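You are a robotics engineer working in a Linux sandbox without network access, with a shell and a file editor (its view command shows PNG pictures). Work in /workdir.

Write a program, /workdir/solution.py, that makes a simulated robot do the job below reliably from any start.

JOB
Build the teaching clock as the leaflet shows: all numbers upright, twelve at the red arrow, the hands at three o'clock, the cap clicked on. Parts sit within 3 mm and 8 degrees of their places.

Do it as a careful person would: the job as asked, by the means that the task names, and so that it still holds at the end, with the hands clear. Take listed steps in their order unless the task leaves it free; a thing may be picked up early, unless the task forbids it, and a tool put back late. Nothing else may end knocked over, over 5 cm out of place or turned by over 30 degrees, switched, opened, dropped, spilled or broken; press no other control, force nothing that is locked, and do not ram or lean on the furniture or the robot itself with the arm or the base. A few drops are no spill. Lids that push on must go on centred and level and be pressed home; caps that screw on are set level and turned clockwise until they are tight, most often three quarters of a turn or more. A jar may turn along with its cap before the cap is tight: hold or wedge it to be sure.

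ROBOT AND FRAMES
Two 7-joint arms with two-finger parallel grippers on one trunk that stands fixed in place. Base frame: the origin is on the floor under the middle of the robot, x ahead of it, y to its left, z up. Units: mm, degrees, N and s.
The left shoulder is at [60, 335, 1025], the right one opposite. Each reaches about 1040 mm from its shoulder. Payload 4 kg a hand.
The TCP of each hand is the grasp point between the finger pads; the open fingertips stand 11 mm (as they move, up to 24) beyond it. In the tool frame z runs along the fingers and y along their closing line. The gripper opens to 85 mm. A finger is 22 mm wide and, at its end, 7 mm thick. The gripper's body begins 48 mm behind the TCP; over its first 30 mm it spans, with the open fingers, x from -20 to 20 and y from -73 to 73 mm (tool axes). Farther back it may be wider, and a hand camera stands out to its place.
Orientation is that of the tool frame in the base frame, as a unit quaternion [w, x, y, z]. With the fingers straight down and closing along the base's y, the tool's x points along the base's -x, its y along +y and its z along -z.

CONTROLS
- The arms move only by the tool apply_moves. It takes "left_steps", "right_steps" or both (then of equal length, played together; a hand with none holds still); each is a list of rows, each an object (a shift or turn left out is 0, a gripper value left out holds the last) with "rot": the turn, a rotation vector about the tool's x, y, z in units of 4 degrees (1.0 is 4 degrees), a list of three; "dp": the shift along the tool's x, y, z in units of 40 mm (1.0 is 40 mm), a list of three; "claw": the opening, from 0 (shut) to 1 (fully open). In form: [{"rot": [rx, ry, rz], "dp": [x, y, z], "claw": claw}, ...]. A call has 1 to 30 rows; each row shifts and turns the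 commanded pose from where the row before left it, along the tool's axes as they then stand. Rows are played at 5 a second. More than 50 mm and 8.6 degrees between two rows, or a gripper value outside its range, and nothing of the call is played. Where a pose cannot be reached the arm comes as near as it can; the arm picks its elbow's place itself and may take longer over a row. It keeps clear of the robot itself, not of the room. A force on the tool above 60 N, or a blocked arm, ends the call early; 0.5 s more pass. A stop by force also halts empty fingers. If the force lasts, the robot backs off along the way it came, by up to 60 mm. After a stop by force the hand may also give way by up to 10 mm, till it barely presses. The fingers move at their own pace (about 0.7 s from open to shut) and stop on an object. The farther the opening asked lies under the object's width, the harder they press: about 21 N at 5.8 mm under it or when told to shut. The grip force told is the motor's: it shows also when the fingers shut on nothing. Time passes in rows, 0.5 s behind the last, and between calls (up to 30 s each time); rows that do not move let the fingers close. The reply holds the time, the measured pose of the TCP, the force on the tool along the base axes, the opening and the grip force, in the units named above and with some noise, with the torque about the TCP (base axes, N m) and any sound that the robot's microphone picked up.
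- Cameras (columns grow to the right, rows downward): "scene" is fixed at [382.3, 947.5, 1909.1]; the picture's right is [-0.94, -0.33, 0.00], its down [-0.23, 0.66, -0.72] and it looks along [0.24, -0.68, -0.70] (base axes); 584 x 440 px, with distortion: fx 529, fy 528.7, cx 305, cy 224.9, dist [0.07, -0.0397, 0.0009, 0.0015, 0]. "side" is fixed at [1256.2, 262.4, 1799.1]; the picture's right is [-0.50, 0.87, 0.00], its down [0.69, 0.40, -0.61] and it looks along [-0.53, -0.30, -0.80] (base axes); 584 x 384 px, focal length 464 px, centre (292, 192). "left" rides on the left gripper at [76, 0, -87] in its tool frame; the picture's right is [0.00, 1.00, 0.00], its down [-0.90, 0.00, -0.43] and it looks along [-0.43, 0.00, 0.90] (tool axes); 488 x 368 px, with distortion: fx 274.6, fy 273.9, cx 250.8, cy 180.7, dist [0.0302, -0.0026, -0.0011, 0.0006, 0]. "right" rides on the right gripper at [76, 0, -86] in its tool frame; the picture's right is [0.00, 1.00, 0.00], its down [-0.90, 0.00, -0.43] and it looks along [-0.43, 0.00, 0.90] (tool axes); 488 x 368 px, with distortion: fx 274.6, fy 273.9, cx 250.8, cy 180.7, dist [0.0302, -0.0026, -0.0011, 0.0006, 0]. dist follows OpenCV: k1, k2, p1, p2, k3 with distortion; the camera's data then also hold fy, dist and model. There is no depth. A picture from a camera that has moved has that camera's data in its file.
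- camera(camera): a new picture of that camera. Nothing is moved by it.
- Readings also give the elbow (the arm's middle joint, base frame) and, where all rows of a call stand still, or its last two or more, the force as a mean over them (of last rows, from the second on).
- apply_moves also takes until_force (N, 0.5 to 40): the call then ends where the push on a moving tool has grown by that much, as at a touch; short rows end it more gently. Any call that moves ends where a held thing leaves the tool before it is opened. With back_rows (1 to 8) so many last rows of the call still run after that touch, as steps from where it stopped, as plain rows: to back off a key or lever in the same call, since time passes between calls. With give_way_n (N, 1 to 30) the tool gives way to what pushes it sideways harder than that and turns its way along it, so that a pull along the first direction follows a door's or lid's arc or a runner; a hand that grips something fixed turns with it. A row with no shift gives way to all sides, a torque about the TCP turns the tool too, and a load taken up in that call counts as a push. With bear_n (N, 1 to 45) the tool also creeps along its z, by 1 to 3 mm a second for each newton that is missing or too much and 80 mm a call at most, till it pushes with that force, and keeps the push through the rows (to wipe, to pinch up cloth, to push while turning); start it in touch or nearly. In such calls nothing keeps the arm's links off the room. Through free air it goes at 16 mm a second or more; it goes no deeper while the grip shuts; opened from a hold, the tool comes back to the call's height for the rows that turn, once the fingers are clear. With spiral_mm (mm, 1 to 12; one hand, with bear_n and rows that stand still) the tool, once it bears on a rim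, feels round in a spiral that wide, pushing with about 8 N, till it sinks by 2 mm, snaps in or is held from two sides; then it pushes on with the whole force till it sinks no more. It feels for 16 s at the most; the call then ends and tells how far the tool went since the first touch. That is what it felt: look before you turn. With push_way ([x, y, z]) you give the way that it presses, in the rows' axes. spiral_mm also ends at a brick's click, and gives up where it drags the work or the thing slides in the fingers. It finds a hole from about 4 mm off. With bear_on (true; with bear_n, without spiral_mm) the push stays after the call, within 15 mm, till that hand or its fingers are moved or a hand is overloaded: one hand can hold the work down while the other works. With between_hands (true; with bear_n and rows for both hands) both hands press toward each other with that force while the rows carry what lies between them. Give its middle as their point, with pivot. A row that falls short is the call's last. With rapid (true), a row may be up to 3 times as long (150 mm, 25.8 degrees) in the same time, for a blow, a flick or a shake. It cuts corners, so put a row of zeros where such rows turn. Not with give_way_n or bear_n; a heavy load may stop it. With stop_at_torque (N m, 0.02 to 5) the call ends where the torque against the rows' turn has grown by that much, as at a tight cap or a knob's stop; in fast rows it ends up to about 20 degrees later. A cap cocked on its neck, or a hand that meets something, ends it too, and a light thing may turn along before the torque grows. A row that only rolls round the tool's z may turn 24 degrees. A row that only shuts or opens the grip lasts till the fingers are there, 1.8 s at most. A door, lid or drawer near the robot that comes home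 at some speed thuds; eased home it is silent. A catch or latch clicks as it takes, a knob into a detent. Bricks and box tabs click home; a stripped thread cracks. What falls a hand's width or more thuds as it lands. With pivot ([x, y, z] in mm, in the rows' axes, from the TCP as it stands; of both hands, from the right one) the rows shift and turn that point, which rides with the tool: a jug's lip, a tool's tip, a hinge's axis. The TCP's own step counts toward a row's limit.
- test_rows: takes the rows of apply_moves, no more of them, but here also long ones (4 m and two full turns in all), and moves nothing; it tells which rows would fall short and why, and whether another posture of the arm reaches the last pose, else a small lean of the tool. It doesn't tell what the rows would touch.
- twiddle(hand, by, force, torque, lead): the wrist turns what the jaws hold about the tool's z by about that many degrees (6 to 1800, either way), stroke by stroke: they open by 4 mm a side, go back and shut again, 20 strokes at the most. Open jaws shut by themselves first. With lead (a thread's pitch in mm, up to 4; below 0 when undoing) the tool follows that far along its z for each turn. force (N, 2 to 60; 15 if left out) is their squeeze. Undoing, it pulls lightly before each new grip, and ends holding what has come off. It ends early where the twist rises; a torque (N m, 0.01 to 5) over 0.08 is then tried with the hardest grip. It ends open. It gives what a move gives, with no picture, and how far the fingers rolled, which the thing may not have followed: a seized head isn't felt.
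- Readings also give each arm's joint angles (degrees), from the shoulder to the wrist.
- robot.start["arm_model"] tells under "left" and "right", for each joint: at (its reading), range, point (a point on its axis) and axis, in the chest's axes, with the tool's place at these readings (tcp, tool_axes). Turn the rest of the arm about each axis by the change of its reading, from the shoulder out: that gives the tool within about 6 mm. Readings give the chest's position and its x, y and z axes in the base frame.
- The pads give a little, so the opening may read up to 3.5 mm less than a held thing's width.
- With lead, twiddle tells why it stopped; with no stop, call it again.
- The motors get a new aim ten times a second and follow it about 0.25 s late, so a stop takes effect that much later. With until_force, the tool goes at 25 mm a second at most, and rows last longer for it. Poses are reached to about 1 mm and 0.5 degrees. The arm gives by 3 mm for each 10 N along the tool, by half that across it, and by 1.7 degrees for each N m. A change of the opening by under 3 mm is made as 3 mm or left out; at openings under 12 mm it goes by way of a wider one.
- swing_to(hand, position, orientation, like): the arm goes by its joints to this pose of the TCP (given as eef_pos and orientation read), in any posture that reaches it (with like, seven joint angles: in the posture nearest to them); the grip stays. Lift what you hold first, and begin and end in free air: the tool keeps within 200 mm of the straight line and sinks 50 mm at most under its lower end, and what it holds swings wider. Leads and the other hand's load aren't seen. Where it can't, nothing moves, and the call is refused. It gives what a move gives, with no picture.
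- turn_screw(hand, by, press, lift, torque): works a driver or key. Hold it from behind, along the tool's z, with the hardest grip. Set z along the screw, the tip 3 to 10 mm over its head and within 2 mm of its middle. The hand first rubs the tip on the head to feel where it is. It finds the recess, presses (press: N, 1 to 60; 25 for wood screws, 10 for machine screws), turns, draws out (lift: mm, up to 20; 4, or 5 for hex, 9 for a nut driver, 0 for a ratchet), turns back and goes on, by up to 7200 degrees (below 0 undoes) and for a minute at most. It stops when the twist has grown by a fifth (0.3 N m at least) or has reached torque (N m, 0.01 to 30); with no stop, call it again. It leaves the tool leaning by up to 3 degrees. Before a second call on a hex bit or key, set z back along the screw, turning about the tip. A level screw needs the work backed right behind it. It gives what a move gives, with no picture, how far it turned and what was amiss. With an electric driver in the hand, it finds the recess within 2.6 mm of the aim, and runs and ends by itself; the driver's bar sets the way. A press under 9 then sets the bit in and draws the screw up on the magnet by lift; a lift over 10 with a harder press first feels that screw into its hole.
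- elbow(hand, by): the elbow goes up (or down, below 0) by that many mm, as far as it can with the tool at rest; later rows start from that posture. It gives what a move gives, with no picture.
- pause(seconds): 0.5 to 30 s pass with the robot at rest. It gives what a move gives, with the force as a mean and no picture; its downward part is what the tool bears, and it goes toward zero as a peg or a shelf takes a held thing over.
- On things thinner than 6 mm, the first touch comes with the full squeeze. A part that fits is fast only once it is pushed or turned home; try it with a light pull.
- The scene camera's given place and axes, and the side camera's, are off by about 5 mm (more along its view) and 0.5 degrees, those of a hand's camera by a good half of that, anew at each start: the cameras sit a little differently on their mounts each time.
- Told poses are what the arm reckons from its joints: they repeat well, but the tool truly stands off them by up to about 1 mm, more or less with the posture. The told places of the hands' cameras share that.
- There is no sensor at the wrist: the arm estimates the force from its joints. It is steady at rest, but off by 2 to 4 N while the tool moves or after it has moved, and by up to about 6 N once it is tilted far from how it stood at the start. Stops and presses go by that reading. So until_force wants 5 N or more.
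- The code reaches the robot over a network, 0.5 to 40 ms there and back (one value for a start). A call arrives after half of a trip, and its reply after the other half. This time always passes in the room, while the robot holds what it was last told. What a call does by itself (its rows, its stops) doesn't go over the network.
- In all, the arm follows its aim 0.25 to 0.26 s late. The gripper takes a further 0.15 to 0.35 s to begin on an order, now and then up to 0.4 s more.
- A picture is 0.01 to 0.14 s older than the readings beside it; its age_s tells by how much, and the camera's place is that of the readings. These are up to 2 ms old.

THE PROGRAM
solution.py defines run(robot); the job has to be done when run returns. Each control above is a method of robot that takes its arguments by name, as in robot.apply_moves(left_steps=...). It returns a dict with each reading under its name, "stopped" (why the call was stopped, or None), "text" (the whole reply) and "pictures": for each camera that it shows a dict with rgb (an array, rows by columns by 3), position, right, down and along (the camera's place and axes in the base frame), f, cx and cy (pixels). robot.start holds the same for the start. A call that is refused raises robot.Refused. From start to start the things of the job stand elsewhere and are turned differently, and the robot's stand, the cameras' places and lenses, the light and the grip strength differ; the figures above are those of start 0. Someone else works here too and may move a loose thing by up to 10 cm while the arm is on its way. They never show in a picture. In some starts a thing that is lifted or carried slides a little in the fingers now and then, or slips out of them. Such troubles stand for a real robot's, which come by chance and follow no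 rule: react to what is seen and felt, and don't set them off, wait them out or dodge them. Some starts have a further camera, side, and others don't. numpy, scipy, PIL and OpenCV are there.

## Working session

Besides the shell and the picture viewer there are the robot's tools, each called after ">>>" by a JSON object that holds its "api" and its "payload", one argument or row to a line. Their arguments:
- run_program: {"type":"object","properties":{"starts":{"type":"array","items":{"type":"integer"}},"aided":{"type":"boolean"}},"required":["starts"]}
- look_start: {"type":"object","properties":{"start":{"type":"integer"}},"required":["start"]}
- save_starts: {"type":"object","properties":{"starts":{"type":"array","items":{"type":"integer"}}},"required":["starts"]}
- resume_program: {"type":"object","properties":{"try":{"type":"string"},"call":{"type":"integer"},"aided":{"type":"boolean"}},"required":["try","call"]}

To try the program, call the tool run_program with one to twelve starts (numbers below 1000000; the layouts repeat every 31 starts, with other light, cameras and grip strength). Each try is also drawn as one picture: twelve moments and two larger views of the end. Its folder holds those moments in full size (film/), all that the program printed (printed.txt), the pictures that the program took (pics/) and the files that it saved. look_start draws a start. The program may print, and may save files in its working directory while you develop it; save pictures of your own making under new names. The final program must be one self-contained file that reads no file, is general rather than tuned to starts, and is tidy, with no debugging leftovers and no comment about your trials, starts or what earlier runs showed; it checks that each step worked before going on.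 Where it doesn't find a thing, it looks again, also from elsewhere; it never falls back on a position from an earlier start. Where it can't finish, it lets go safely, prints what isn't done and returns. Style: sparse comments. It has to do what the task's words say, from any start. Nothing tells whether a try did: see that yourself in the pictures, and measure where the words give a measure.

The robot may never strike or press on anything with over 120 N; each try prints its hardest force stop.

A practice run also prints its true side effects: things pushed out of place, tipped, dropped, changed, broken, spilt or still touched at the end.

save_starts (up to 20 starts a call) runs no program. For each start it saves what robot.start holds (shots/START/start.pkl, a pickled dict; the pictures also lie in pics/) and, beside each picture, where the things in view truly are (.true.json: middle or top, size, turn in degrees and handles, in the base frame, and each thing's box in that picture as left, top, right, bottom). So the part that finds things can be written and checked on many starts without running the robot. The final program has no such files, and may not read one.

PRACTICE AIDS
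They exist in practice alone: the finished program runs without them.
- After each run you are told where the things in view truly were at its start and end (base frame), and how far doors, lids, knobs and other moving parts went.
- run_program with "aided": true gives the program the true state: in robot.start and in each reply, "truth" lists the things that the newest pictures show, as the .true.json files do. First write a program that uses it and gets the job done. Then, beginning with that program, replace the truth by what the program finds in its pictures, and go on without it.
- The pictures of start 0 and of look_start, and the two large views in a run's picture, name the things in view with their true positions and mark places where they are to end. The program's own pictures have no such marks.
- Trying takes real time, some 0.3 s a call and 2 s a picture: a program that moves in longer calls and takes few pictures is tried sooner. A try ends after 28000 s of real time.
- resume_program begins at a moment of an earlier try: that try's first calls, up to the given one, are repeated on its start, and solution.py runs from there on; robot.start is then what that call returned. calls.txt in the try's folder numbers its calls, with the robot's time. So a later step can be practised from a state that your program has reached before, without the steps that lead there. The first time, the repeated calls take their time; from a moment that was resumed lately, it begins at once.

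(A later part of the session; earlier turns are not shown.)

```bash
cd /workdir && cat src/i_job.py
```

```text
# ---------------------------------------------------------------- the job

class Clockmaker:
    def __init__(self, robot):
        self.link = Link(robot)
        self.arms = [Arm(self.link, side) for side in ("left", "right")]
        self.arm, self.bench, self.face = self.arms[1], Bench(BENCH_HEIGHT), None
        self.parts, self.mounted, self.loose = all_parts(), {}, []
        self.held, self.shunned, self.capped = None, [], False

    # moving

    def relief(self, without=None):
        """What is in the way, apart from whatever lies at the given place."""
        placed = [(thing.part, thing.pose) for thing in self.loose if thing.fit > 0.6 or thing.part.colour != "black"]
        placed += [(part, self.face @ seat) for part, seat in self.mounted.items()]
        return self.bench.relief(self.face, [(part, pose) for part, pose in placed if without is None
                                             or part in self.mounted or norm(origin(pose) - without) > 17])

    def use(self, arm):
        if arm is not self.arm:
            self.travel(self.arm.rest)
            self.arm = arm

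    def raised(self, tools):
        """The poses lifted until the hand passes over the axle. Away from the clock a load is carried lower."""
        lift = self.bench.height + FACE_HEIGHT + AXLE_HEIGHT + 12 - hand_bottom(tools, self.arm.opening)
        if self.held:
            part, grip = self.held
            level = np.interp(norm(tools[..., :2, 3] - self.face[:2, 3]), (150, 230), (67, 52))
            lift = np.maximum(lift - 12, self.bench.height + level - carry(tools @ grip, part.corners)[..., 2].min(-1))
        return self.arm.within_reach(shifted(tools, np.multiply.outer(lift.clip(0), UP)))

    def route(self, goal):
        """Waypoints to the goal that keep over the clock, off the clutter and away from a straight wrist."""
        arm = self.arm
        start, end = arm.here, arm.coordinates(goal)
        middle, place = (start + end) / 2, np.arange(6) < 3
        withdrawn = middle * [1, 1, 1, 0, 0, 1] + [-90, 0, 70, 0, 0, 0]
        routes = []
        for detour, via in enumerate((middle, np.where(place, middle, start), np.where(place, middle, end), withdrawn)):
            way = np.vstack([np.linspace(start, via, 6), np.linspace(via, end, 6)[1:]])
            if self.held:
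                way[1:-1, 2] = min(start[2], end[2])
            poses = self.raised(arm.from_coordinates(way))
            way[:, :3] = origin(poses)
            _, _, bend, roll = arm.posture(poses)
            awkward = (20 - bend).clip(0).max() + (abs(roll) - 165).clip(0).max()
            dips = self.bench.clutter.clearance(poses, arm.opening)[1].max()
            routes.append((awkward + 3 * dips ** 0.5 + 0.5 * detour, way))
        close = norm(start[:3] - end[:3]) < 25 and norm(start[3:] - end[3:]) < 10
        return [end] if close else [*min(routes, key=lambda route: route[0])[1], end]

    def travel(self, goal, opening=None):
        arm = self.arm
        for _ in range(2):
            if arm.contorted() and not self.held:
                arm.play(arm.line(self.route(arm.rest), 45))
                arm.untwist()
            if stopped := arm.play(arm.line(self.route(goal), 28 if self.held else 45), opening):
                raise Trouble(stopped)
            if norm(offset(arm.aim, goal)) < 5:
                return
        raise Trouble("the arm does not get to its place")

    def skim(self, goal):
        """Takes the load across the clock to the goal, no higher than need be."""
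        arm, (part, grip), relief = self.arm, self.held, Relief(self.relief().wide)
        way = np.linspace(arm.here, arm.coordinates(goal, arm.here[5]), 15)
        way[:, 2] = goal[2, 3]
        tools = arm.from_coordinates(way)
        gaps = np.minimum(relief.clearance(tools, arm.opening)[0],
                          above(relief.narrow, carry(tools @ grip, part.points)).min(1))
        end, lifts = way[-1].copy(), (6 - gaps).clip(0)
        way[:, 2] += (lifts - 6 * abs(np.subtract.outer(np.arange(15), np.arange(15)))).max(1)
        way[:, 2] = np.maximum(way[:, 2], arm.aim[2, 3] - 8 * np.arange(15))
        if stopped := arm.play(arm.line([*way, end], 18)):
            raise Trouble(stopped)

    def lift(self):
        """Straight up, and with a load in from the bench's edge."""
        arm = self.arm
        goals = [self.raised(arm.aim)]
        if self.held:
            goals.append(self.raised(shifted(goals[0], [max(self.face[0, 3] - 40 - arm.aim[0, 3], 0), 0, 0])))
        way = [arm.coordinates(goal, arm.here[5]) for goal in goals]
        if stopped := arm.play(arm.line(way, 20 if self.held else 45)):
            raise Trouble(stopped)

    # looking

    def look(self, target, distance, tilt, arms=None, unlike=(), merit=None):
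        """Takes a picture of the target, at about that tilt and from another side than the views given."""
        relief, options = self.relief(without=target), []
        for arm in arms or self.arms:
            tools = arm.viewpoints(target, distance)
            eyes = origin(tools @ arm.mount)
            sight = target + unit(eyes - target)[:, None] * np.arange(15, 150, 5)[:, None]
            dips = self.bench.clutter.clearance(tools, FULL_OPENING)[1]
            cost = (arm.strain(tools) + 2.0 * (arm is not self.arm) + norm(origin(tools) - origin(arm.aim)) / 200
                    + abs(arm.posture(tools)[3] - arm.posture(arm.aim)[3]) / 90
                    + abs(angle_between(eyes - target, UP) - tilt) / 8
                    + np.where(dips < 3, 4 * dips ** 0.5, np.inf)
                    + 20 - relief.clearance(tools, FULL_OPENING)[0]
                    + 4 * (above(relief.narrow, sight).min(1) < 0)
                    + 3 * (above(self.bench.clutter.exact, sight).min(1) < 0))
            for view in unlike:
                cost += (55 - angle_between(eyes - target, view.eye - target)).clip(0) / 8
            if merit:
                cost -= merit(eyes)
            options.append((cost.min(), arm, tools[cost.argmin()]))
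        cost, arm, tool = min(options, key=lambda option: option[0])
        if not np.isfinite(cost):
            raise Trouble("the camera cannot get there")
        self.use(arm)
        self.travel(tool, None if self.held else FULL_OPENING)
        return arm.picture()

    def search_face(self, slack):
        """Finds the clock face from high up, near where it was or else anywhere before the robot."""
        height = self.bench.height + FACE_HEIGHT
        around, turn = ([640, 0, height], None) if self.face is None else (origin(self.face), self.face[:3, :3])
        places = [(0, 0), (0, 0), (0, 160), (0, -160), (70, 60), (-70, -60), (0, 320), (0, -320)]
        for attempt, (x, y) in list(enumerate(places))[0 if self.held else 1:]:
            view = self.look(np.add(around, [x, y, 0]), 360 if attempt else 225, 10, [self.arm] if self.held else None)
            face = rough_face(view, height, slack, turn)
            if face is not None:
                self.face = face
                return
        raise Trouble("the clock face is not to be seen")

    def see_face(self, view):
        """Brings the face's pose up to date; tells whether the view showed it."""
        face = locate_face(view, self.face, slack=0.3, enough=45)
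        if face is None or norm(offset(face, self.face)) > 3:
            face = rough_face(view, self.face[2, 3], 0.3, self.face[:3, :3])
        if face is not None:
            self.face = frame(face[:3, :3], np.r_[face[:2, 3], self.face[2, 3]])
        return face is not None

    def fingertips(self, point):
        """The most upright pose of the arm at work that puts the lowest edge of its shut fingers on the point."""
        tools = np.array([self.arm.leaning(point, lean, 0) for lean in range(0, 50, 3)])
        tools = shifted(tools, -FINGERTIP * tools[:, :3, 2] + 11 * abs(tools[:, 2, :1]) * UP)
        return tools[(self.arm.strain(shifted(tools, 40 * UP)) + 0.05 * np.arange(len(tools))).argmin()]

    def touch_dial(self):
        """The height of the dial by touch."""
        arm = self.arm
        tool = self.fingertips(origin(self.face) + 40 * unit((arm.shoulder - origin(self.face)) * [1, 1, 0]))
        self.travel(shifted(tool, 18 * UP), opening=0)
        arm.grip(0)
        touched = arm.shift(-36 * UP, step=2, until_force=6)
        height = hand_bottom(arm.pose, 0)
        self.lift()
        if not touched:
            raise Trouble("the dial is not where it was seen")
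        return height

    def calibrate_camera(self):
        """Gives the pictures of the dial from which the camera's mount was measured."""
        arm, views = self.arm, []
        for roll in (-100, 0, 100):
            if roll == 0:
                height = self.touch_dial()
            turn = arm.leaning(origin(self.face), 22, roll)[:3, :3]
            self.travel(arm.within_reach(arm.regarding(origin(self.face), 235, turn)), FULL_OPENING)
            views.append(arm.picture())
        self.face = calibrate(arm.lens, views, self.face, height)
        self.bench = Bench(self.face[2, 3] - FACE_HEIGHT)
        return views

    def scan(self, arm, wide):
        """Pictures of the bench on one arm's side of the clock."""
        places = [(-70, 190), (90, 190), (90, 340), (-70, 340), (0, 450)]
        if wide:
            places = [(-90, 40), (40, 0), (170, 60), (170, 250), (0, 260), (-110, 270), (-80, 460), (130, 470)]
        views = []
        for x, y in places:
            target = origin(self.face) + [x, y * np.sign(arm.shoulder[1]), -10]
            outer = y > 400
            try:
                views.append(self.look(target, 340, 25 if outer else 10, [arm],
                                       merit=lambda eyes: -outer * abs(eyes[:, 1] - self.face[1, 3]) / 40))
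            except Trouble as trouble:
                print(f"A view of the bench is left out: {trouble}.")
        return views

    def candidates(self, colour):
        return [part for part in self.parts if part.colour == colour and part not in self.mounted]

    def screen(self, view):
        """Takes the mounted parts out of the view's colours, and tells it what may hide a loose part."""
        placed = [(part, self.face @ seat) for part, seat in self.mounted.items()]
        for colour in COLOURS:
            taken = view.cover([carry(pose, piece) for part, pose in placed if part.colour == colour
                                for piece in part.pieces], 4)
            view.masks[colour] &= ~taken
            view.taken[colour] = taken.astype(np.float32)
        view.heights = self.bench.relief(self.face, placed).exact
        return view

    def things_in(self, views, around=None):
        """The loose things in the views that may be parts; with a place given, only its neighbours."""
        things, views = [], [self.screen(view) for view in views]
        for colour in filter(self.candidates, COLOURS):
            left = [blob for view in views for blob in blobs(view, colour) if self.bench.may_hold(blob.spot, self.face)
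                    and (around is None or 17 < norm((blob.spot - around)[:2]) < 65)]
            left.sort(key=lambda blob: norm(blob.spot - blob.view.eye))
            while left:
                near = [blob for blob in left if norm(blob.spot - left[0].spot) < 19]
                left = [blob for blob in left if blob not in near]
                if around is None or len(near) > 1:
                    things.append(identify(self.candidates(colour), near[:3], [blob.view for blob in near[:3]]))
        return [thing for thing in things if thing.fit > 0.4 and self.bench.may_hold(thing.middle, self.face)]

    def record(self, thing):
        self.loose = [other for other in self.loose if norm(other.middle - thing.middle) > 19] + [thing]

    def prepare(self):
        """Measures both cameras against the dial, and charts the bench."""
        for arm in self.arms:
            if arm.contorted():
                arm.untwist()
        self.travel(self.arm.rest)
        self.arm, views = self.arms[0], []
        for arm in self.arms:
            for attempt in range(4):
                try:
                    if self.face is None or attempt:
                        self.search_face(slack=6.0)
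                    self.use(arm)
                    views += self.calibrate_camera()
                    break
                except Trouble as trouble:
                    print(f"The {arm.side} camera is not measured yet: {trouble}.")
            else:
                raise Trouble(f"the {arm.side} camera could not be measured")
            views += self.scan(arm, wide=False)
        self.bench.chart_boards(views, self.face)
        self.bench.chart_clutter(views, self.face)
        self.loose = self.things_in(views)

    def survey(self, wide):
        self.search_face(slack=0.3)
        first = [self.arm] + [arm for arm in self.arms if arm is not self.arm]
        views = [self.arm.picture()] + [view for arm in first for view in self.scan(arm, wide)]
        self.bench.chart_boards(views, self.face)
        self.loose = self.things_in(views)

    def inspect(self, colour, spot):
        """Looks at a thing from several sides until its pose and mark are clear; None if it is no part."""
        views, patches, thing = [], [], None
        for _ in range(5):
            merit = None
            if thing and len(thing.open):
                def merit(eyes):
                    squareness = facing(thing.part, thing.open[:, None], eyes)
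                    return 12 * (squareness - 0.2).clip(0, 0.35).mean(0) / 0.35
            views.append(self.screen(self.look(spot, 215, 33, unlike=views, merit=merit)))
            misses = [(norm(np.cross(blob.ray, spot - blob.view.eye)), blob) for blob in blobs(views[-1], colour)]
            miss, blob = min(misses, key=lambda pair: pair[0], default=(np.inf, None))
            if miss < (15 if len(patches) > 1 else 28):
                patches.append(blob)
                spot = meeting(patches)
                if not self.bench.may_hold(spot, self.face):
                    return None
            elif len(views) > len(patches) + 1 and len(patches) < 2:
                return None
            if len(patches) > 1:
                thing = identify(self.candidates(colour), patches, views)
                unseen = [pose for pose in thing.open if facing(thing.part, pose, origin(pose) + 99 * UP) > -0.5]
                if thing.fit > thing.part.good_fit and (not unseen or len(thing.open) == 1):
                    break
        if not thing or thing.fit < thing.part.least_fit:
            return None
        for neighbour in self.things_in(views, around=thing.middle):
            if neighbour.fit > 0.65:
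                self.record(neighbour)
        self.record(thing)
        return thing

    def find(self, part):
        for search in range(3):
            if search:
                self.survey(wide=search > 1)
            things = [thing for thing in self.loose if part in thing.scores]
            for thing in sorted(things, key=lambda thing: -thing.scores[part]):
                if search == 0 and thing.scores[part] < thing.score - 0.25:
                    break
                self.loose = [other for other in self.loose if other is not thing]
                seen = self.inspect(part.colour, thing.middle)
                if seen and seen.part is part:
                    return seen
        raise Lost("it is not to be seen")

    def shows_seated(self, part, view):
        seat = self.face @ self.mounted[part]
        if isinstance(part, Block):
            match = legibility(part, seat[None], [view])[0][0]
            self.note("seated", part.name, match)
            return match > 0.66
        cap = isinstance(part, Cap)
        pose, fit = refine(part, seat, [view], (0.7, 0.7, 0.3, 0.01, 0.01, 0.01 if cap else 30), close=cap)
        self.note("seated", part.name, fit, offset(pose, seat))
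        return fit > (0.62 if cap else 0.45) and norm(offset(pose, seat) / [2.5, 2.5, 2.5, 4, 4, 4]) < 1

    def check(self, part, views):
        """Tells whether a mounted part is seen in its seat; if not, it counts as loose again."""
        if any(self.shows_seated(part, view) for view in views):
            return True
        views = []
        for attempt in range(3):
            views.append(self.look(origin(self.face @ self.mounted[part]), 230, 20, unlike=views))
            if not self.see_face(views[-1]) and attempt == 0:
                self.search_face(slack=0.3)
            elif self.shows_seated(part, views[-1]):
                return True
        self.loose.append(Guess(part, self.face @ self.mounted.pop(part)))
        return False

    # handling

    def pick(self, thing, move):
        part, arm = thing.part, move.arm
        self.use(arm)
        tool = move.source @ move.grasp
        away = 35 * unit(UP - tool[:3, 1] * tool[2, 1])
        self.travel(shifted(tool, away), move.width + LEEWAY)
        views, doubt = [self.screen(arm.picture())], (1, 1, 0.03, 0.01, 0.01, 0.2)
        pose, fit = refine(part, move.source, views, doubt, read=thing.read)
        self.note("hover", fit, offset(pose, move.source))
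        if fit < 0.6:
            pose, fit = refine(part, move.source, views, doubt, read=thing.read, close=True)
            self.note("hover2", fit, offset(pose, move.source))
        if fit < 0.5 or norm(offset(pose, move.source)) > 6:
            raise Trouble("it no longer lies where it was seen")
        tool = pose @ move.grasp
        arm.steer(shifted(tool, away))
        arm.shift(-away, step=5, until_force=8)
        if norm(origin(arm.pose) - origin(tool)) > 2:
            raise Trouble("the fingers met something on the way down")
        arm.grip(0)
        if not -4.5 < arm.opening - move.width < 2.5:
            arm.grip(move.width + LEEWAY)
            raise Trouble("the fingers did not get hold of it")
        self.held = part, shifted(inverse(move.grasp), origin(inverse(arm.pose) @ tool) * [1, 0, 1])
        self.loose.remove(thing)

    def see_held(self, view):
        """Brings the pose of the part in the fingers up to date."""
        part, grip = self.held
        pose, fit = in_fingers(part, view.tool @ grip, view)
        if fit < 0.35 or view.opening < 8:
            raise Trouble("it is not seen in the fingers")
        self.held = part, inverse(view.tool) @ pose
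        return fit

    def bring(self, target, height):
        """Carries the part to that height over a target in the face's frame, looking at the dial on the way."""
        arm = self.arm
        for attempt in range(4):
            turn = (self.face @ target @ inverse(self.held[1]))[:3, :3]
            self.travel(self.raised(arm.regarding(origin(self.face), 190 + 45 * attempt, turn)))
            view = arm.picture()
            self.see_held(view)
            if not self.see_face(view):
                self.search_face(slack=0.3)
                continue
            self.skim(shifted(self.tool_for(target, height), height * UP))
            view = arm.picture()
            self.see_held(view)
            face = locate_face(view, self.face, slack=0.1, enough=20)
            self.note("near face", None if face is None else offset(face @ target, self.face @ target))
            if face is not None and norm(offset(face, self.face)) < 3:
                self.face = shifted(self.face, (origin(face @ target) - origin(self.face @ target)) * [1, 1, 0])
                return
            if attempt:
                return
        raise Trouble("the dial is not to be seen")

    def tool_for(self, target, height):
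        """The tool's pose that holds the part at a target in the face's frame, if that pose is free."""
        tool = self.face @ target @ inverse(self.held[1])
        if not np.isfinite(self.arm.strain(shifted(tool, height * UP), slack=10)):
            raise Trouble("its place is out of reach")
        if self.relief().clearance(tool[None], self.arm.opening + LEEWAY - 3, tight=True)[0] < -1.5:
            raise Trouble("it sits so in the fingers that they would touch the clock")
        return tool

    def release(self):
        self.arm.grip(self.arm.opening + LEEWAY)
        self.held = None
        self.lift()

    def set_down(self, thing, tool):
        """Lowers the part until it touches, and notes where it is."""
        arm, (part, grip) = self.arm, self.held
        arm.move(shifted(tool, -2 * UP), step=4, until_force=7)
        thing.pose = arm.pose @ grip
        self.loose.append(thing)
        self.release()

    def insert(self, seat):
        """Lowers the part home, feeling round for the hole where it meets a rim."""
        arm, part = self.arm, self.held[0]
        for _ in range(3):
            self.bring(seat, part.stroke + 10)
            tool = self.tool_for(seat, 0)
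            arm.steer(shifted(tool, (part.stroke + 2.5) * UP))
            arm.shift(-(part.stroke + 3.5) * UP, step=3, until_force=7)
            self.note("insert", part.name, offset(arm.pose, tool))
            if 3.5 < arm.pose[2, 3] - tool[2, 3] < part.stroke:
                arm.bear_down(13)
                self.note("bear", offset(arm.pose, tool))
            if arm.pose[2, 3] - tool[2, 3] > part.stroke - 2.5:
                arm.bear_down(10, spiral_mm=4)
                self.note("spiral", offset(arm.pose, tool))
            if arm.pose[2, 3] - tool[2, 3] < part.stroke - 5.5:
                return self.release()
        raise Trouble("it does not go home")

    def note(self, *words):
        pass

    def carry_once(self, part):
        """Takes the part to its seat, or to a rest on the way there."""
        thing = self.find(part)
        known = thing.read or isinstance(part, Cap) and len(thing.open) == 1
        planner = Planner(self.arms, part, self.face, self.relief(without=origin(thing.pose)), self.bench.clutter)
        move = planner.next_move(thing.pose, known, self.shunned)
        self.note("plan", part.name, move, thing, planner.total)
        target = inverse(self.face) @ move.target
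        self.shunned.append(move.source @ move.grasp)
        self.pick(thing, move)
        try:
            self.lift()
            if move.final:
                self.insert(target)
                self.mounted[part] = target
            else:
                self.bring(target, 25)
                self.set_down(thing, self.tool_for(target, 0))
        except MISHAPS:
            self.put_back(thing, move)
            raise

    def put_back(self, thing, move):
        """Returns the part to where it was taken; if it has fallen, notes where to look for it."""
        arm = self.arm
        self.link.call("pause", seconds=1)
        if self.held and arm.opening > 8:
            try:
                tool = move.source @ move.grasp
                self.travel(shifted(tool, 30 * UP))
                return self.set_down(thing, shifted(tool, -6 * UP))
            except Trouble:
                pass
        self.held = None
        place = np.r_[(arm.pose @ inverse(move.grasp))[:2, 3], self.bench.height + 22]
        self.loose.append(Guess(thing.part, frame(p=place)))

    def press_home(self, cap):
        """Presses on the cap with shut fingers until it clicks."""
        top = origin(self.face) + (cap.seats[0, 2, 3] + cap.corners[:, 2].max()) * UP
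        self.use(min(self.arms, key=lambda arm: norm(top - arm.shoulder)))
        if not self.check(cap, []):
            raise Trouble("it is not seen on the axle")
        arm, tool = self.arm, self.fingertips(np.r_[self.face[:2, 3], top[2]])
        self.travel(shifted(tool, 25 * UP), opening=0)
        arm.grip(0)
        arm.steer(shifted(tool, 8 * UP))
        if not arm.shift(-12 * UP, step=2, until_force=5):
            raise Trouble("it is not felt on the axle")
        arm.bear_down(6)
        before = arm.pose[2, 3]
        self.note("press", offset(arm.pose, tool))
        for force in (15, 25, 35, 45):
            if not self.link.clicked:
                arm.bear_down(force, rows=5)
                self.note("press", force, offset(arm.pose, tool), arm.reading("force"), self.link.clicked)
        arm.bear_down(6, rows=5)
        self.note("pressed", offset(arm.pose, tool))
        sunk = 1.0 < before - arm.pose[2, 3] < 3
        if not (self.link.clicked or sunk):
            arm.shift(-17 * UP, step=1.5)
            arm.shift(17 * UP)
        self.capped = self.link.clicked or sunk
        arm.shift(25 * UP)
        if not self.capped:
            raise Trouble("it has not clicked")

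    def mount(self, part):
        self.shunned = []
        for _ in range(12):
            try:
                if part not in self.mounted:
                    self.link.clicked = False
                    self.carry_once(part)
                    if part not in self.mounted:
                        continue
                    if not self.check(part, [self.arm.picture()]):
                        raise Trouble("it is not seen in its place")
                if isinstance(part, Cap) and not self.capped:
                    self.press_home(part)
                return
            except Lost as trouble:
                return print(f"The {part.name} is left out for now: {trouble}.")
            except MISHAPS as trouble:
                print(f"The {part.name} needs another try: {trouble}.")
                self.arm.move(self.raised(self.arm.aim))

    def review(self):
        """Looks the clock over; parts that are out of place count as loose again."""
        views = []
        for _ in range(2):
            views.append(self.look(origin(self.face), 290, 14, unlike=views))
            if not self.see_face(views[-1]):
                self.search_face(slack=0.3)
        for part in list(self.mounted):
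            if not self.check(part, views):
                print(f"The {part.name} is no longer in its place.")

    def build(self):
        self.prepare()
        for count in (3, 6, 9, 12, 13, 14, 15):
            due = self.parts[:count]
            for _ in range(3):
                for part in due:
                    self.mount(part)
                if count in (12, 14, 15):
                    self.review()
                if all(part in self.mounted for part in due):
                    break
            else:
                raise Trouble("the leaflet's next step cannot follow")

    def clear_away(self):
        """Takes both hands away from the clock."""
        for arm in sorted(self.arms, key=lambda arm: arm is not self.arm):
            self.arm = arm
            self.travel(arm.rest, FULL_OPENING)


def run(robot):
    maker = Clockmaker(robot)
    for step in (maker.build, maker.clear_away):
        try:
            step()
        except MISHAPS as trouble:
            print(f"Stopped: {trouble}.")
    undone = [part.name for part in maker.parts if part not in maker.mounted]
    if not undone and not maker.capped:
        undone = ["the click of the cap"]
    print("Not done: " + ", ".join(undone) + "." if undone else "The clock is built.")
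```

```bash
cd /workdir && cat src/d_parts.py && cat src/g_bench.py
```

```text
# ---------------------------------------------------------------- the parts

COLOURS = ("red", "yellow", "green", "blue", "black")
DIGITS = """
..++##++.. ...++#+... ..++##++.. ...+##++.. .....+##+. .+#####++. ...+###+.. .+######+. ...++++... ...++++...
.+######.. ..+####... .+######+. .+######+. ....+###+. .########. ..######+. +########+ .+######+. ..#####+..
.+##++##+. .+#####... .###++###. .###++###. ....####+. .###+++++. .+###+##+. .+++++###+ .###++###. .#######+.
.##+..###. .##+##+... .##+..+##. .##+..+##. ...+####+. .##+...... .###..+++. ......+##. .##+..+##. .##+..###.
+##+..+##. .+..##+... .++...+##. ..+...+##. ..+##+##+. .##+...... .##+...... ......##+. .##+..+##. +##...+##.
+##+..+##+ ....##+... ......###. ......###. ..+#++##+. .###+##+.. +##+++++.. .....+##.. .###..###. +##...+##+
+##+..+##+ ....###... .....+##+. ....+###+. .+##.+##+. .#######+. +#######+. ....+##+.. .+######+. +##+..+##+
+##+..+##+ ....###... ....+###.. ...+###+.. .+#+..##+. .########. +###++###. ....+##... .+######+. .###++###+
+##+..+##+ ....###... ...+###... ....++##+. +##+.+##+. .+++..+##+ +##+..+##+ ...+##+... .+##++##+. .+#######+
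+##+..+##+ ....###... ..+###.... ......+##+ +##++####+ ......+##+ +##+..+##+ ...+##.... .##+..+##+ ..++#++##+
+##+..+##. ....###... .+###..... .++....##+ ########## ......+##+ +##+..+##+ ...###.... +##+..+##+ ......+##.
.##+.+###. ....###... .###+..... +##+..+##+ ++++#####+ +##+..+##+ .###..+##+ ...##+.... +##+..+##+ .++...+##.
.+######+. ..++###++. +####++++. .###++###. .....+##+. .###++###. .+#######. ..+##+.... .###++###. .###++##+.
..+####+.. .########+ +########+ .+######+. ......##+. .+######+. ..+#####+. ..+##+.... .+######+. .+#####+..
...++++... .+#######+ +#######+. ..++##++.. ......+++. ..+####+.. ...++#++.. ..+#+..... ..+####+.. ..+###+...
"""


def slab(outline, low, high):
    return np.vstack([np.c_[outline, np.full(len(outline), z)] for z in (low, high)])


def circle(radius, corners=24):
    return polar(radius, np.arange(corners) * 360 / corners)[:, :2]


def oblong(x, y):
    return np.array([[x, y], [x, -y], [-x, -y], [-x, y]], float)


def filled(piece, step):
    """Points throughout a convex piece."""
    points = lattice(*[np.linspace(low, high, int((high - low) / step) + 2)
                       for low, high in zip(piece.min(0), piece.max(0))]).reshape(-1, 3)
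    planes = ConvexHull(piece).equations
    return np.vstack([piece, points[(points @ planes[:, :3].T + planes[:, 3] < 0.01).all(1)]])


class Part:
    """A part's shape as convex pieces; z is up and y toward twelve when it sits in the clock.

    Twins are turns that keep the shape and only move the mark; spins change nothing at all.
    It stands on any of its bases, and goes home to its seat by a straight stroke from above.
    """

    twins = spins = np.eye(3)[None]
    bases = [-UP]
    mark = None
    least_fit, good_fit = 0.5, 0.68

    def __init__(self, name, colour, pieces, seat, stroke):
        self.name, self.colour, self.pieces, self.stroke = name, colour, pieces, stroke
        self.seats = seat @ frame(self.spins)
        self.corners = np.vstack(pieces)
        self.middle = (self.corners.min(0) + self.corners.max(0)) / 2
        self.points = np.vstack([filled(piece, 4) for piece in pieces])
        self.grasps, self.widths, self.risks = np.zeros((0, 4, 4)), np.zeros(0), np.zeros(0)

    def add_grasps(self, closing, width, flat, heights, backs, asides=(0,), risk=0.0):
        """Tool poses round one closing line, with the fingertips ending back from and aside of points on the axis.

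        Flat gives the half sizes of the faces that the pads meet.
        """
        upward = UP if abs(closing[2]) < 0.5 else polar(1, 0)
        across = np.cross(upward, closing)
        turns = rotation(np.outer(np.arange(0, 360, 10), closing)) @ np.column_stack([across, closing, -upward])
        grasps = np.concatenate([frame(turns, height * upward + turns @ [aside, 0, -FINGERTIP - back])
                                 for height in heights for back in backs for aside in asides])
        patch = lattice(*[np.linspace(-half, half, 12) for half in flat]).reshape(-1, 2) @ [across, upward]
        x, _, z = np.moveaxis(carry(inverse(grasps), patch), -1, 0)
        area = ((abs(x) < 10.5) & (z < FINGERTIP - 0.5)).mean(1) * 4 * max(flat[0], 10) * flat[1]
        x, y, z = np.moveaxis(carry(inverse(grasps), self.points), -1, 0)
        fouled = (abs(x) < 12.5) & (abs(y) > width / 2 + 0.5) & (z < FINGERTIP + 1.2) | (z < -25)
        good = (area > 70) & ~fouled.any(1)
        self.grasps = np.concatenate([self.grasps, grasps[good]])
        self.widths = np.r_[self.widths, np.full(good.sum(), width)]
        self.risks = np.r_[self.risks, risk + (110 / area[good]) ** 2]

    def may_go_home(self, poses):
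        return np.full(poses.shape[:-2], True)

    def levelled(self, pose):
        """The pose turned the least way to rest on a face, and the angle of that turn."""
        bases = pose[:3, :3] @ np.hstack(self.twins @ np.transpose(self.bases))
        lowest = bases[:, bases[2].argmin()]
        return frame(aligning(lowest, -UP) @ pose[:3, :3], origin(pose)), angle_between(lowest, -UP)


class Block(Part):
    def __init__(self, number):
        hexagon = number % 3 == 1
        if hexagon:
            outline, foot, top = (circle(16.1 - inset, 6) for inset in (0, 2.3, 1.1))
            sides, group = polar(1, np.arange(30, 360, 60)), "D6"
        else:
            x, y, group = (10.5, 16, "D2") if number % 3 == 2 else (13, 13, "O")
            outline, foot, top = (oblong(x - inset, y - inset) for inset in (0, 2, 1))
            sides = polar(1, np.arange(0, 360, 90))
        body = np.vstack([slab(outline, -11, 12), slab(foot, -13, -11), slab(top, 12, 13)])
        seat = frame(p=polar(POCKET_RING, 30 * number, 13 - POCKET_DEPTH))
        colour = COLOURS[(number - 1) // 3]
        super().__init__(f"block {number}", colour, [body], seat, POCKET_DEPTH)
        self.twins, self.bases = Rotation.create_group(group).as_matrix(), [-UP, *sides]

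        halves = (outline @ sides[:, :2].T).max(0)
        points = lattice(np.arange(-8.25, 8.3, 0.75), np.arange(-11.25, 11.3, 0.75), [13]).reshape(-1, 3)
        points = points[(points @ sides.T < halves - 2).all(1)]
        ink = sample(numeral(number), points[:, :2] * [10, -10] + 119.5)
        self.mark = points, -ink if colour == "yellow" else ink

        heights, backs = np.arange(-4, 11, 2), (-4, 0, 4)
        for side, half, other in zip(sides, halves, np.roll(halves, 1)):
            self.add_grasps(side, 2 * half, (8 if hexagon else other, 12), heights, backs)
        for corner in polar(1, np.arange(0, 360, 60)) if hexagon else []:
            self.add_grasps(corner, 32, (2, 12), heights, backs, risk=1.5)
        for end in (UP, -UP):
            self.add_grasps(end, 26, (9.5, 11), (-3, 0, 3), backs)


class Pointer(Part):
    """A hand of the clock. It shows the time with either side up."""

    bases = [-UP, UP]

    def __init__(self, name, colour, length, half, angle, level):
        blade = np.array([[0, length], [half, length - 14], [half, 0], [-half, 0], [-half, length - 14]])
        tail = np.array([[5, 0], [8, -23], [-8, -23], [-5, 0]])
        pieces = [slab(circle(12), -6, 6), slab(blade, -3.8, -2.3), slab(tail, -3.8, -2.3)]
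        super().__init__(name, colour, pieces, frame(yawed(-angle), UP * (level + 6)), AXLE_HEIGHT - level)
        self.seats = self.seats @ frame(rotation([[0, 0, 0], [0, 180, 0]]))
        for closing in polar(1, np.arange(22.5, 360, 45)):
            risk = 0.5 * closing[1] ** 2
            self.add_grasps(closing, 23.2, (4.6, 6), np.arange(-4, 5, 1), (-3, 0), risk=risk)
            self.add_grasps(closing, 23.2, (4.6, 6), [0], np.arange(-6, 3, 1.5), (-10, -7, -4, 4, 7, 10), risk + 0.7)


class Cap(Part):
    twins, spins = np.array([np.eye(3), DOWNWARD]), yawed(np.arange(0, 360, 15))
    bases = [-UP, polar(1, 0), polar(1, 180)]
    least_fit, good_fit = 0.66, 0.84

    def __init__(self):
        body = np.vstack([slab(circle(10), -8, 5.5), slab(circle(6), 6, 7.2), slab(circle(2), 6, 8)])
        super().__init__("cap", "black", [body], frame(p=UP * 33), AXLE_HEIGHT - 25)
        points = polar(np.array([[1], [2.5], [6], [7.5]]), np.arange(0, 360, 20), -8).reshape(-1, 3)
        self.mark = points, 1.0 * (norm(points[:, :2]) > AXLE_RADIUS)
        for closing in polar(1, np.array([90, 270])):
            self.add_grasps(closing, 20, (2, 7), np.arange(-6, 5, 1.5), (-5, -2.5, 0, 2.5))

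    def may_go_home(self, poses):
        return poses[..., 2, 2] > 0.999

    def levelled(self, pose):
        axis = pose[:3, 2]
        level = unit(axis * ([0, 0, 1] if abs(axis[2]) > 0.7 else [1, 1, 0]))
        return frame(aligning(axis, level) @ pose[:3, :3], origin(pose)), angle_between(axis, level) / 3


def numeral(number):
    """An underlined number as it is printed on a block, at ten pixels to the mm."""
    font = np.float32([[".+#".index(c) for c in row] for row in DIGITS.split()]).reshape(15, 10, 10)
    glyphs = np.hstack([font[:, int(digit)] for digit in str(number)])
    width, height = (120, 156) if number < 10 else (176, 114)
    top, left = 106 - height // 2, 120 - width // 2
    ink = np.zeros((240, 240), np.float32)
    ink[top:top + height, left:left + width] = cv2.resize(glyphs, (width, height))
    ink[200:218, 55:185] = 2
    return cv2.GaussianBlur(ink, (0, 0), 6)


def all_parts():
    hands = [Pointer("hour hand", "red", 46, 8, 90, 0), Pointer("minute hand", "blue", 69, 5, 0, 12)]
    return [Block(number) for number in range(1, 13)] + hands + [Cap()]


# ---------------------------------------------------------------- the bench and what is in the way

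CELL, BENCH_CORNER, BENCH_CELLS = 2.0, np.array([200.0, -800.0]), (440, 860)

# Boxes round the hand in the tool frame. Those of side 1 or -1 ride on a finger, with y from its pad.
FINGER_BOXES = [((-11, 0, -13), (11, 8, FINGERTIP)), ((-20, 0, -30), (20, 22, -13)), ((-20, -15, -78), (20, 45, -30))]
BODY_BOXES = [((-40, -36, -150), (40, 36, -78)), ((-48, -44, -370), (48, 44, -150)), ((55, -18, -120), (98, 18, -78)),
              ((-60, -18, -120), (-36, 18, -76)), ((40, -48, -180), (88, 48, -148))]


class Box:
    def __init__(self, low, high, side=0):
        low, high = np.array([low, high], float) * [1, side or 1, 1]
        self.side, self.middle, self.half = side, (low + high) / 2, abs(high - low) / 2
        self.pad = high[2] == FINGERTIP
        counts = np.ceil(self.half / (3 if self.pad else 8)).astype(int) + 1
        grid = lattice(*[np.linspace(-1, 1, count) for count in counts]).reshape(-1, 3)
        self.skin = (grid[abs(grid).max(1) == 1] * self.half).astype(np.float32)

    def placed(self, tools, opening):
        middle = self.middle + np.multiply.outer(self.side * np.asarray(opening) / 2, [0, 1, 0])
        return tools @ frame(p=middle)


HAND = ([Box(*box, side) for box in FINGER_BOXES for side in (1, -1)] + [Box(*box) for box in BODY_BOXES])


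def hand_mask(view):
    """The pixels that the fingers may cover."""
    mask = view.cover([carry(box.placed(view.tool, view.opening), box.skin) for box in HAND[:4]], 2)
    mask[-view.size[1] // 6:] = True
    return mask


def hand_bottom(tools, opening):
    boxes = [(box, box.placed(tools, opening)) for box in HAND]
    return np.min([placed[..., 2, 3] - abs(placed[..., 2, :3]) @ box.half for box, placed in boxes], 0)


def cell_middles(every=1):
    return lattice(*[np.arange(0, count, every) * CELL + at for count, at in zip(BENCH_CELLS, BENCH_CORNER)])


def spread(heights, radius):
    size = 2 * round(radius / CELL) + 1
    shape = cv2.MORPH_ELLIPSE if radius < 20 else cv2.MORPH_RECT
    return cv2.dilate(heights, cv2.getStructuringElement(shape, (size, size)))


def pile(heights, points):
    """Raises the heights under a convex body to its top."""
    footprint = np.zeros(heights.shape, np.uint8)
    cells = np.round((points[:, :2] - BENCH_CORNER) / CELL * 8).astype(np.int32)[:, ::-1]
    cv2.fillConvexPoly(footprint, cv2.convexHull(cells.copy()), 1, shift=3)
    np.maximum(heights, footprint * np.float32(points[:, 2].max()), out=heights)


def above(heights, points):
    cells = ((points[..., :2] - BENCH_CORNER.astype(np.float32)) / CELL + 0.5).astype(np.int32)
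    return points[..., 2] - heights[cells[..., 0].clip(0, BENCH_CELLS[0] - 1), cells[..., 1].clip(0, BENCH_CELLS[1] - 1)]


class Relief:
    """Heights over the bench, widened by the berth that the pads and the rest of the hand keep."""

    def __init__(self, heights):
        self.exact = heights
        self.narrow, self.wide, self.nearby = (spread(heights, radius) for radius in (2, 8, 96))

    def clearance(self, tools, opening, tight=False):
        """How high the hand stays over the relief at each pose, up to 20 mm, and how much of it dips in.

        Points far above the bench count less, as the heights of unknown things are overrated.
        """
        for_pads, for_body = (self.exact, self.narrow) if tight else (self.narrow, self.wide)
        gap, dips = np.full(len(tools), 20.0), np.zeros(len(tools))
        for box in HAND:
            placed = box.placed(tools, opening).astype(np.float32)
            low = above(self.nearby, origin(placed)) - abs(placed[:, 2, :3]) @ box.half < 25
            for some in np.array_split(np.flatnonzero(low), low.sum() // 5000 + 1):
                points = carry(placed[some], box.skin)
                over = above(for_pads, points) if box.pad else above(for_body, points) - 4
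                gap[some] = np.minimum(gap[some], over.min(1))
                dips[some] += ((over < 0) * np.exp((BENCH_HEIGHT - points[..., 2]) / 90)).sum(1)
        return gap, dips


class Bench:
    """The bench top with its boards, and the things on it that are no part of the job."""

    def __init__(self, height):
        self.height = height
        self.ground = np.full(BENCH_CELLS, height, np.float32)
        self.taken = np.zeros(BENCH_CELLS, np.float32)
        self.clutter = Relief(self.taken)

    def relief(self, face, placed):
        """The ground with the clock face and the placed parts, given as pairs of part and pose."""
        heights = self.ground.copy()
        if face is not None:
            pile(heights, carry(face, slab(circle(FACE_RADIUS, 72), 0, 0)))
            pile(heights, carry(face, slab(circle(AXLE_RADIUS), 0, AXLE_HEIGHT)))
        for part, pose in placed:
            for piece in part.pieces:
                pile(heights, carry(pose, piece))
        return Relief(heights)

    def may_hold(self, point, face):
        """Whether a part can lie there: on the bench, near the clock, and not within something tall."""
        return (abs(point[2] - self.height - 25) < 35 and norm((point - origin(face))[:2]) < 640
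                and above(self.taken, point) > -40)

    def chart_boards(self, views, face):
        """The boards are oblongs a little redder than the bench."""
        places = cell_middles()
        points = np.dstack([places, np.full(BENCH_CELLS, self.height + BOARD_HEIGHT)])
        tints = []
        for view in views:
            tint = np.log(view.rgb[..., 0] / view.rgb[..., 2])
            wood = cv2.erode(view.masks["wood"].astype(np.uint8), np.ones((5, 5))) > 0
            tints.append(sample(np.where(wood, tint, np.float32("nan")), view.project(points)))
        seen = np.isfinite(tints) & (norm(places - face[:2, 3]) > FACE_RADIUS + 8)
        tints, biases = np.where(seen, tints, 0), 0
        for _ in range(5):
            mosaic = (tints - seen * biases).sum(0) / seen.sum(0).clip(1)
            biases = (tints - seen * mosaic).sum((1, 2), keepdims=True) / seen.sum((1, 2), keepdims=True).clip(1)
        known = seen.any(0).astype(np.float32)
        mosaic = (mosaic - cv2.blur(mosaic, (31, 31)) / cv2.blur(known, (31, 31)).clip(0.01)) * known
        around, yaws, scores = lattice(*[np.arange(-190, 191, CELL)] * 2), np.arange(-30, 30.1, 1), []
        for yaw in yaws:
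            beyond = (abs(around @ yawed(yaw)[:2, :2]) - BOARD_SIZE / 2).max(-1)
            edge = -beyond * np.exp(-(beyond / 6) ** 2)
            scores.append(cv2.filter2D(mosaic.astype(np.float32), -1, edge / abs(edge).sum()))
        score, yaw = np.max(scores, 0), yaws[np.argmax(scores, 0)]
        self.ground[:] = self.height
        for _ in range(2):
            peak = np.unravel_index(score.argmax(), score.shape)
            board = frame(yawed(yaw[peak]), points[peak])
            if score[peak] > 0.012:
                pile(self.ground, carry(board, slab(oblong(*BOARD_SIZE / 2), 0, 0)))
            score[norm(places - places[peak]) < BOARD_SIZE.min()] = 0

    def chart_clutter(self, views, face):
        """Carves away the space through which the views show wood, the clock face or a part."""
        places, levels = cell_middles(3), self.height + np.arange(6, 320, 12)
        points = np.stack([np.dstack([places, np.full(places.shape[:2], z)]) for z in levels]).astype(np.float32)
        free, seen = np.zeros((2,) + points.shape[:-1])
        for view in views:
            known = view.masks["wood"].astype(np.uint8)
            hulls = [blob.hull for colour in COLOURS for blob in blobs(view, colour)]
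            hulls.append(view.project(carry(face, slab(circle(FACE_RADIUS), 0, 0)))[:24].clip(-2000, 2000))
            for hull in hulls:
                cv2.fillConvexPoly(known, hull.astype(np.int32), 1)
                cv2.polylines(known, [hull.astype(np.int32)], True, 1, 5)
            known = cv2.morphologyEx(cv2.medianBlur(known, 3), cv2.MORPH_OPEN, np.ones((7, 7)))
            _, regions, sizes, _ = cv2.connectedComponentsWithStats(known)
            known = (known * (sizes[regions, cv2.CC_STAT_AREA] > 8000)).astype(np.float32)
            known[view.hidden] = np.nan
            shown = sample(known, view.project(points))
            free, seen = free + (shown > 0.5), seen + np.isfinite(shown)
        open_ground = free[0] > 0.5 * seen[0]
        front = np.percentile(places[open_ground][:, 0], 2)
        footprint = ~open_ground & (places[..., 0] > front + 40)
        footprint = cv2.morphologyEx(footprint.astype(np.uint8), cv2.MORPH_OPEN, np.ones((2, 2)))
        standing = np.minimum.accumulate(free <= 0.34 * seen, 0).sum(0).astype(np.float32)
        tops = footprint * (self.height + 12 * cv2.dilate(standing * footprint, np.ones((3, 3))))
        closed = cv2.morphologyEx(tops, cv2.MORPH_CLOSE, cv2.getStructuringElement(cv2.MORPH_ELLIPSE, (17, 17)))
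        closed, core = (np.kron(a, np.ones((3, 3), np.float32))[1:BENCH_CELLS[0] + 1, 1:BENCH_CELLS[1] + 1]
                        for a in (closed, cv2.erode(tops, np.ones((3, 3)))))
        self.clutter, self.taken = Relief(closed), core
```

```bash
cd /workdir && cat src/f_arm.py && cat sn.py t34.py
```

```text
# ---------------------------------------------------------------- the arms

class Link:
    """The robot with its newest readings."""

    def __init__(self, robot):
        self.robot, self.readings, self.clicked = robot, robot.start, False

    def call(self, control, **arguments):
        try:
            reply = getattr(self.robot, control)(**arguments)
        except self.robot.Refused as refusal:
            raise Trouble(f"{control} was refused: {refusal}")
        if "clock" in reply:
            self.readings = reply
        self.clicked |= any(sound in str(reply.get("heard")) for sound in ("snap", "click"))
        return reply


class Arm:
    def __init__(self, link, side):
        self.link, self.side, self.lens = link, side, Lens()
        start = link.robot.start
        model = start["arm_model"][side]
        joints = np.array(model["point"])
        self.shoulder = joints[1] + start["chest position"]
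        self.upper, self.fore = norm(joints[3] - joints[1]), norm(joints[5] - joints[3])
        self.wrist = norm(model["tcp"] - joints[5])
        self.span = self.upper + self.fore
        self.base_sense = np.sign(model["axis"][0][2])
        self.roll_sense = -np.sign(np.dot(model["axis"][6], model["tool_axes"][2]))
        self.aim = self.pose
        self.mount, self.mounts = inverse(self.pose) @ View(start["pictures"][side], self.lens).told, []
        self.rest = self.leaning(self.shoulder + [315, 0.38 * self.shoulder[1], 60], -12, 0)

    def reading(self, name):
        return self.link.readings[f"{self.side}_{name}"]

    @property
    def pose(self):
        turn = Rotation.from_quat(np.roll(self.reading("orientation"), -1))
        return frame(turn.as_matrix(), self.reading("eef_pos"))

    @property
    def opening(self):
        return self.reading("gripper_width")

    def to_wrist(self, T):
        return origin(T) - self.wrist * T[..., :3, 2] - self.shoulder

    def bearing(self, T):
        reach = self.to_wrist(T)
        return np.degrees(np.arctan2(reach[..., 1], reach[..., 0]))

    def posture(self, T):
        """With the elbow up: the stretch of the arm and the twist, bend and roll of the wrist."""
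        reach = self.to_wrist(T)
        stretch, along = norm(reach), unit(reach)
        above = unit(UP - along * along[..., 2:])
        part = (stretch ** 2 + self.upper ** 2 - self.fore ** 2) / (2 * stretch)
        rise = np.sqrt((self.upper ** 2 - part ** 2).clip(0))
        forearm = unit(reach - part[..., None] * along - rise[..., None] * above)
        x, y, z = (T[..., :3, k] for k in range(3))
        side = np.cross(above, along)
        twist = np.degrees(np.arctan2(dot(z, side), dot(z, np.cross(side, forearm))))
        roll = np.degrees(np.arctan2(dot(forearm, y), dot(forearm, x)))
        return stretch, twist, angle_between(forearm, z), roll

    def strain(self, T, slack=0):
        """The cost of a tool pose; infinite where it is out of comfortable reach."""
        stretch, twist, bend, roll = self.posture(T)
        spare = self.span - stretch
        fine = ((spare > 7 - slack / 2) & (stretch > 330) & (bend > 24 - slack) & (bend < 110 + slack)
                & (abs(twist) < 95 + slack) & (abs(roll) < 158 + slack))
        cost = (((35 - spare) / 28).clip(0) ** 2 + ((45 - bend) / 25).clip(0) ** 2
                + ((bend - 95) / 20).clip(0) ** 2 + 0.6 * (roll / 158) ** 4)
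        return np.where(fine, cost, np.inf)

    def within_reach(self, T):
        reach = self.to_wrist(T)
        excess = (norm(reach) - self.span + 5).clip(0)
        return shifted(T, -unit(reach * [1, 1, 0]) * 1.1 * excess[..., None])

    def leaning(self, point, lean, roll):
        """A tool pose at the point, with the fingers leaning away from the shoulder."""
        axis = unit(np.cross(point - self.shoulder, UP))
        return self.from_coordinates(np.r_[point, lean * axis[:2], roll])

    def coordinates(self, T, roll_near=None):
        """Place, lean and roll; straight lines in these keep off the last joint's stop."""
        lean = aligning(-UP, T[:3, 2])
        x = lean.T @ T[:3, 0]
        roll = np.degrees(np.arctan2(x[1], x[0])) - self.bearing(T)
        near = self.posture(T)[3] if roll_near is None else roll_near
        return np.r_[origin(T), rotvec(lean)[:2], near + wrap(roll - near)]

    def from_coordinates(self, c):
        lean = rotation(c[..., 3:] * [1, 1, 0])
        yaw = c[..., 5] + self.bearing(frame(lean @ DOWNWARD, c[..., :3]))
        return frame(lean @ yawed(yaw) @ DOWNWARD, c[..., :3])

    @property
    def here(self):
        return self.coordinates(self.aim, self.roll_sense * self.reading("joint angles")[6])

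    def line(self, waypoints, step):
        """Poses from the present aim through waypoints in coordinates, a row apart."""
        corners = np.array([self.here, *waypoints])
        fine = np.vstack([corners[:1], *np.linspace(corners[:-1], corners[1:], 21, axis=1)[:, 1:]])
        poses = self.from_coordinates(fine)
        steps = offset(poses[1:], poses[:-1])
        rows = np.r_[0, np.cumsum(np.maximum(norm(steps[:, :3]) / step, norm(steps[:, 3:]) / 8.0) + 1e-6)]
        evenly = np.linspace(0, rows[-1], int(rows[-1]) + 2)
        return self.from_coordinates(np.column_stack([np.interp(evenly, rows, column) for column in fine.T]))

    def play(self, poses, opening=None, **options):
        """Plays the poses as rows; gives the reason if the robot stopped early."""
        rows = []
        for step in inverse(poses[:-1]) @ poses[1:]:
            rows.append({"dp": (origin(step) / 40).tolist(), "rot": (rotvec(step[:3, :3]) / 4).tolist()})
        if opening is not None:
            rows[0]["claw"] = float(np.clip(opening / FULL_OPENING, 0, 1))
        for first in range(0, len(rows), 30):
            reply = self.link.call("apply_moves", **{f"{self.side}_steps": rows[first:first + 30]}, **options)
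            if reply["stopped"]:
                self.aim = self.pose
                return reply["stopped"]
        if norm(offset(self.pose, poses[-1])) > 3 and not options:
            self.link.call("pause", seconds=0.5)
        lag = 12 if self.reading("joint angles")[3] < 35 else 4
        self.aim = self.pose if "bear_n" in options or norm(offset(self.pose, poses[-1])) > lag else poses[-1]
        return None

    def move(self, goal, step=45, **options):
        """A short straight move."""
        return self.play(self.line([self.coordinates(goal, self.here[5])], step), **options)

    def shift(self, by, **options):
        return self.move(shifted(self.aim, by), **options)

    def steer(self, goal):
        """Moves until the readings agree with the pose."""
        for gain in (1, 0.8, 0.6, 0.5, 0.5):
            error = offset(goal, self.pose)
            if norm(error[:3]) < 0.35 and norm(error[3:]) < 0.35:
                return
            if stopped := self.move(nudged(self.aim, gain * error), step=12):
                raise Trouble(stopped)
        if norm(offset(goal, self.pose)) > 3:
            raise Trouble("the arm does not get to its place")

    def grip(self, opening):
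        self.play(np.array([self.aim] * 2), opening)

    def bear_down(self, force, rows=3, **options):
        return self.play(np.array([self.aim] * (rows + 1)), bear_n=force, push_way=(-self.aim[2, :3]).tolist(), **options)

    def untwist(self):
        """Goes to rest by the joints, in the posture with the elbow up."""
        stretch, _, bend, roll = self.posture(self.rest)
        elbow = 2 * np.degrees(np.arccos(stretch / self.span))
        like = np.array([self.base_sense * self.bearing(self.rest), 15, 0, elbow, 0, bend, self.roll_sense * roll])
        turn = np.roll(Rotation.from_matrix(self.rest[:3, :3]).as_quat(), 1)
        try:
            self.link.call("swing_to", hand=self.side, position=origin(self.rest).tolist(), orientation=turn.tolist(),
                           like=like.tolist())
        except Trouble as trouble:
            print(f"The {self.side} arm keeps its posture: {trouble}.")
        self.aim = self.pose

    def contorted(self):
        joints = self.reading("joint angles")
        return abs(joints[0]) > 100 or abs(joints[4]) > 125 or joints[5] < 5

    def picture(self):
        view = View(self.link.call("camera", camera=self.side)["pictures"][self.side], self.lens)
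        self.mounts.append(inverse(self.pose) @ view.told)
        self.mount = nudged(self.mount, np.median(offset(np.array(self.mounts), self.mount), 0))
        view.tool, view.opening = view.told @ inverse(self.mount), self.opening
        view.hidden = hand_mask(view)
        return view

    def viewpoints(self, target, distance):
        """Tool poses that show the target above the fingers."""
        leans = np.vstack([[0, 0, 0], polar(np.array([[14], [28]]), np.arange(0, 360, 45)).reshape(-1, 3)])
        turns = (rotation(leans)[:, None] @ yawed(np.arange(0, 360, 30)) @ DOWNWARD).reshape(-1, 3, 3)
        return self.regarding(target, distance, turns)

    def regarding(self, target, distance, turns):
        sight = turns @ self.mount[:3, :3] @ unit(np.array([0, -0.15, 1]))
        return frame(turns, target - distance * sight - turns @ origin(self.mount))


import pickle,zlib,numpy as np
import clock as C
np.set_printoptions(precision=1,suppress=True,linewidth=200)
class Rb:
    class Refused(Exception): pass
def restore(run,tag):
    d=pickle.load(open(f'/workdir/runs/{run}/snaps.pkl','rb')); s=[s for s in d['snaps'] if s['tag']==tag][0]
    r=Rb(); r.start=d['start']; c=C.Clockmaker(r); P={p.name:p for p in c.parts}; c.P=P
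    c.face=s['face']; c.arm=c.arms[s['arm']=='right']; c.bench=C.Bench(s['height']); c.bench.ground,cl,*tk=pickle.loads(zlib.decompress(s['maps'])); c.bench.taken=tk[0] if tk else cl*0; c.bench.clutter=C.Relief(cl)
    for a,x in zip(c.arms,s['arms']): a.lens.error,a.mount,a.mounts,a.aim=x
    c.mounted={P[n]:v for n,v in s['mounted'].items()}
    for n,pose,fit,score,scores in s['loose']:
        g=C.Guess(P[n],pose); g.fit,g.score,g.scores=fit,score,{P[k]:v for k,v in scores.items()}; c.loose.append(g)
    return c
from sn import *
import time
for run in ('015_start10','015_start16','015_start21'):
    c=restore(run,'end')
    t=[t for t in c.loose if t.part.name=='hour hand'][-1]; part=t.part
    t0=time.time()
    pl=C.Planner(c.arms,part,c.face,c.relief(without=C.origin(t.pose)),c.bench.clutter)
    m=pl.next_move(t.pose,True,[])
    A=m.source@m.grasp; B=m.target@m.grasp
    print(run,m.arm.side,m.final,pl.total,C.angle_between(A[:3,2],-C.UP),C.angle_between(B[:3,2],-C.UP),C.carry(m.grasp,np.array([[0,0,24.]]))[0],time.time()-t0)
for a in c.arms: print(a.rest, a.posture(a.rest), a.to_wrist(a.rest), a.upper,a.fore,a.wrist)
```

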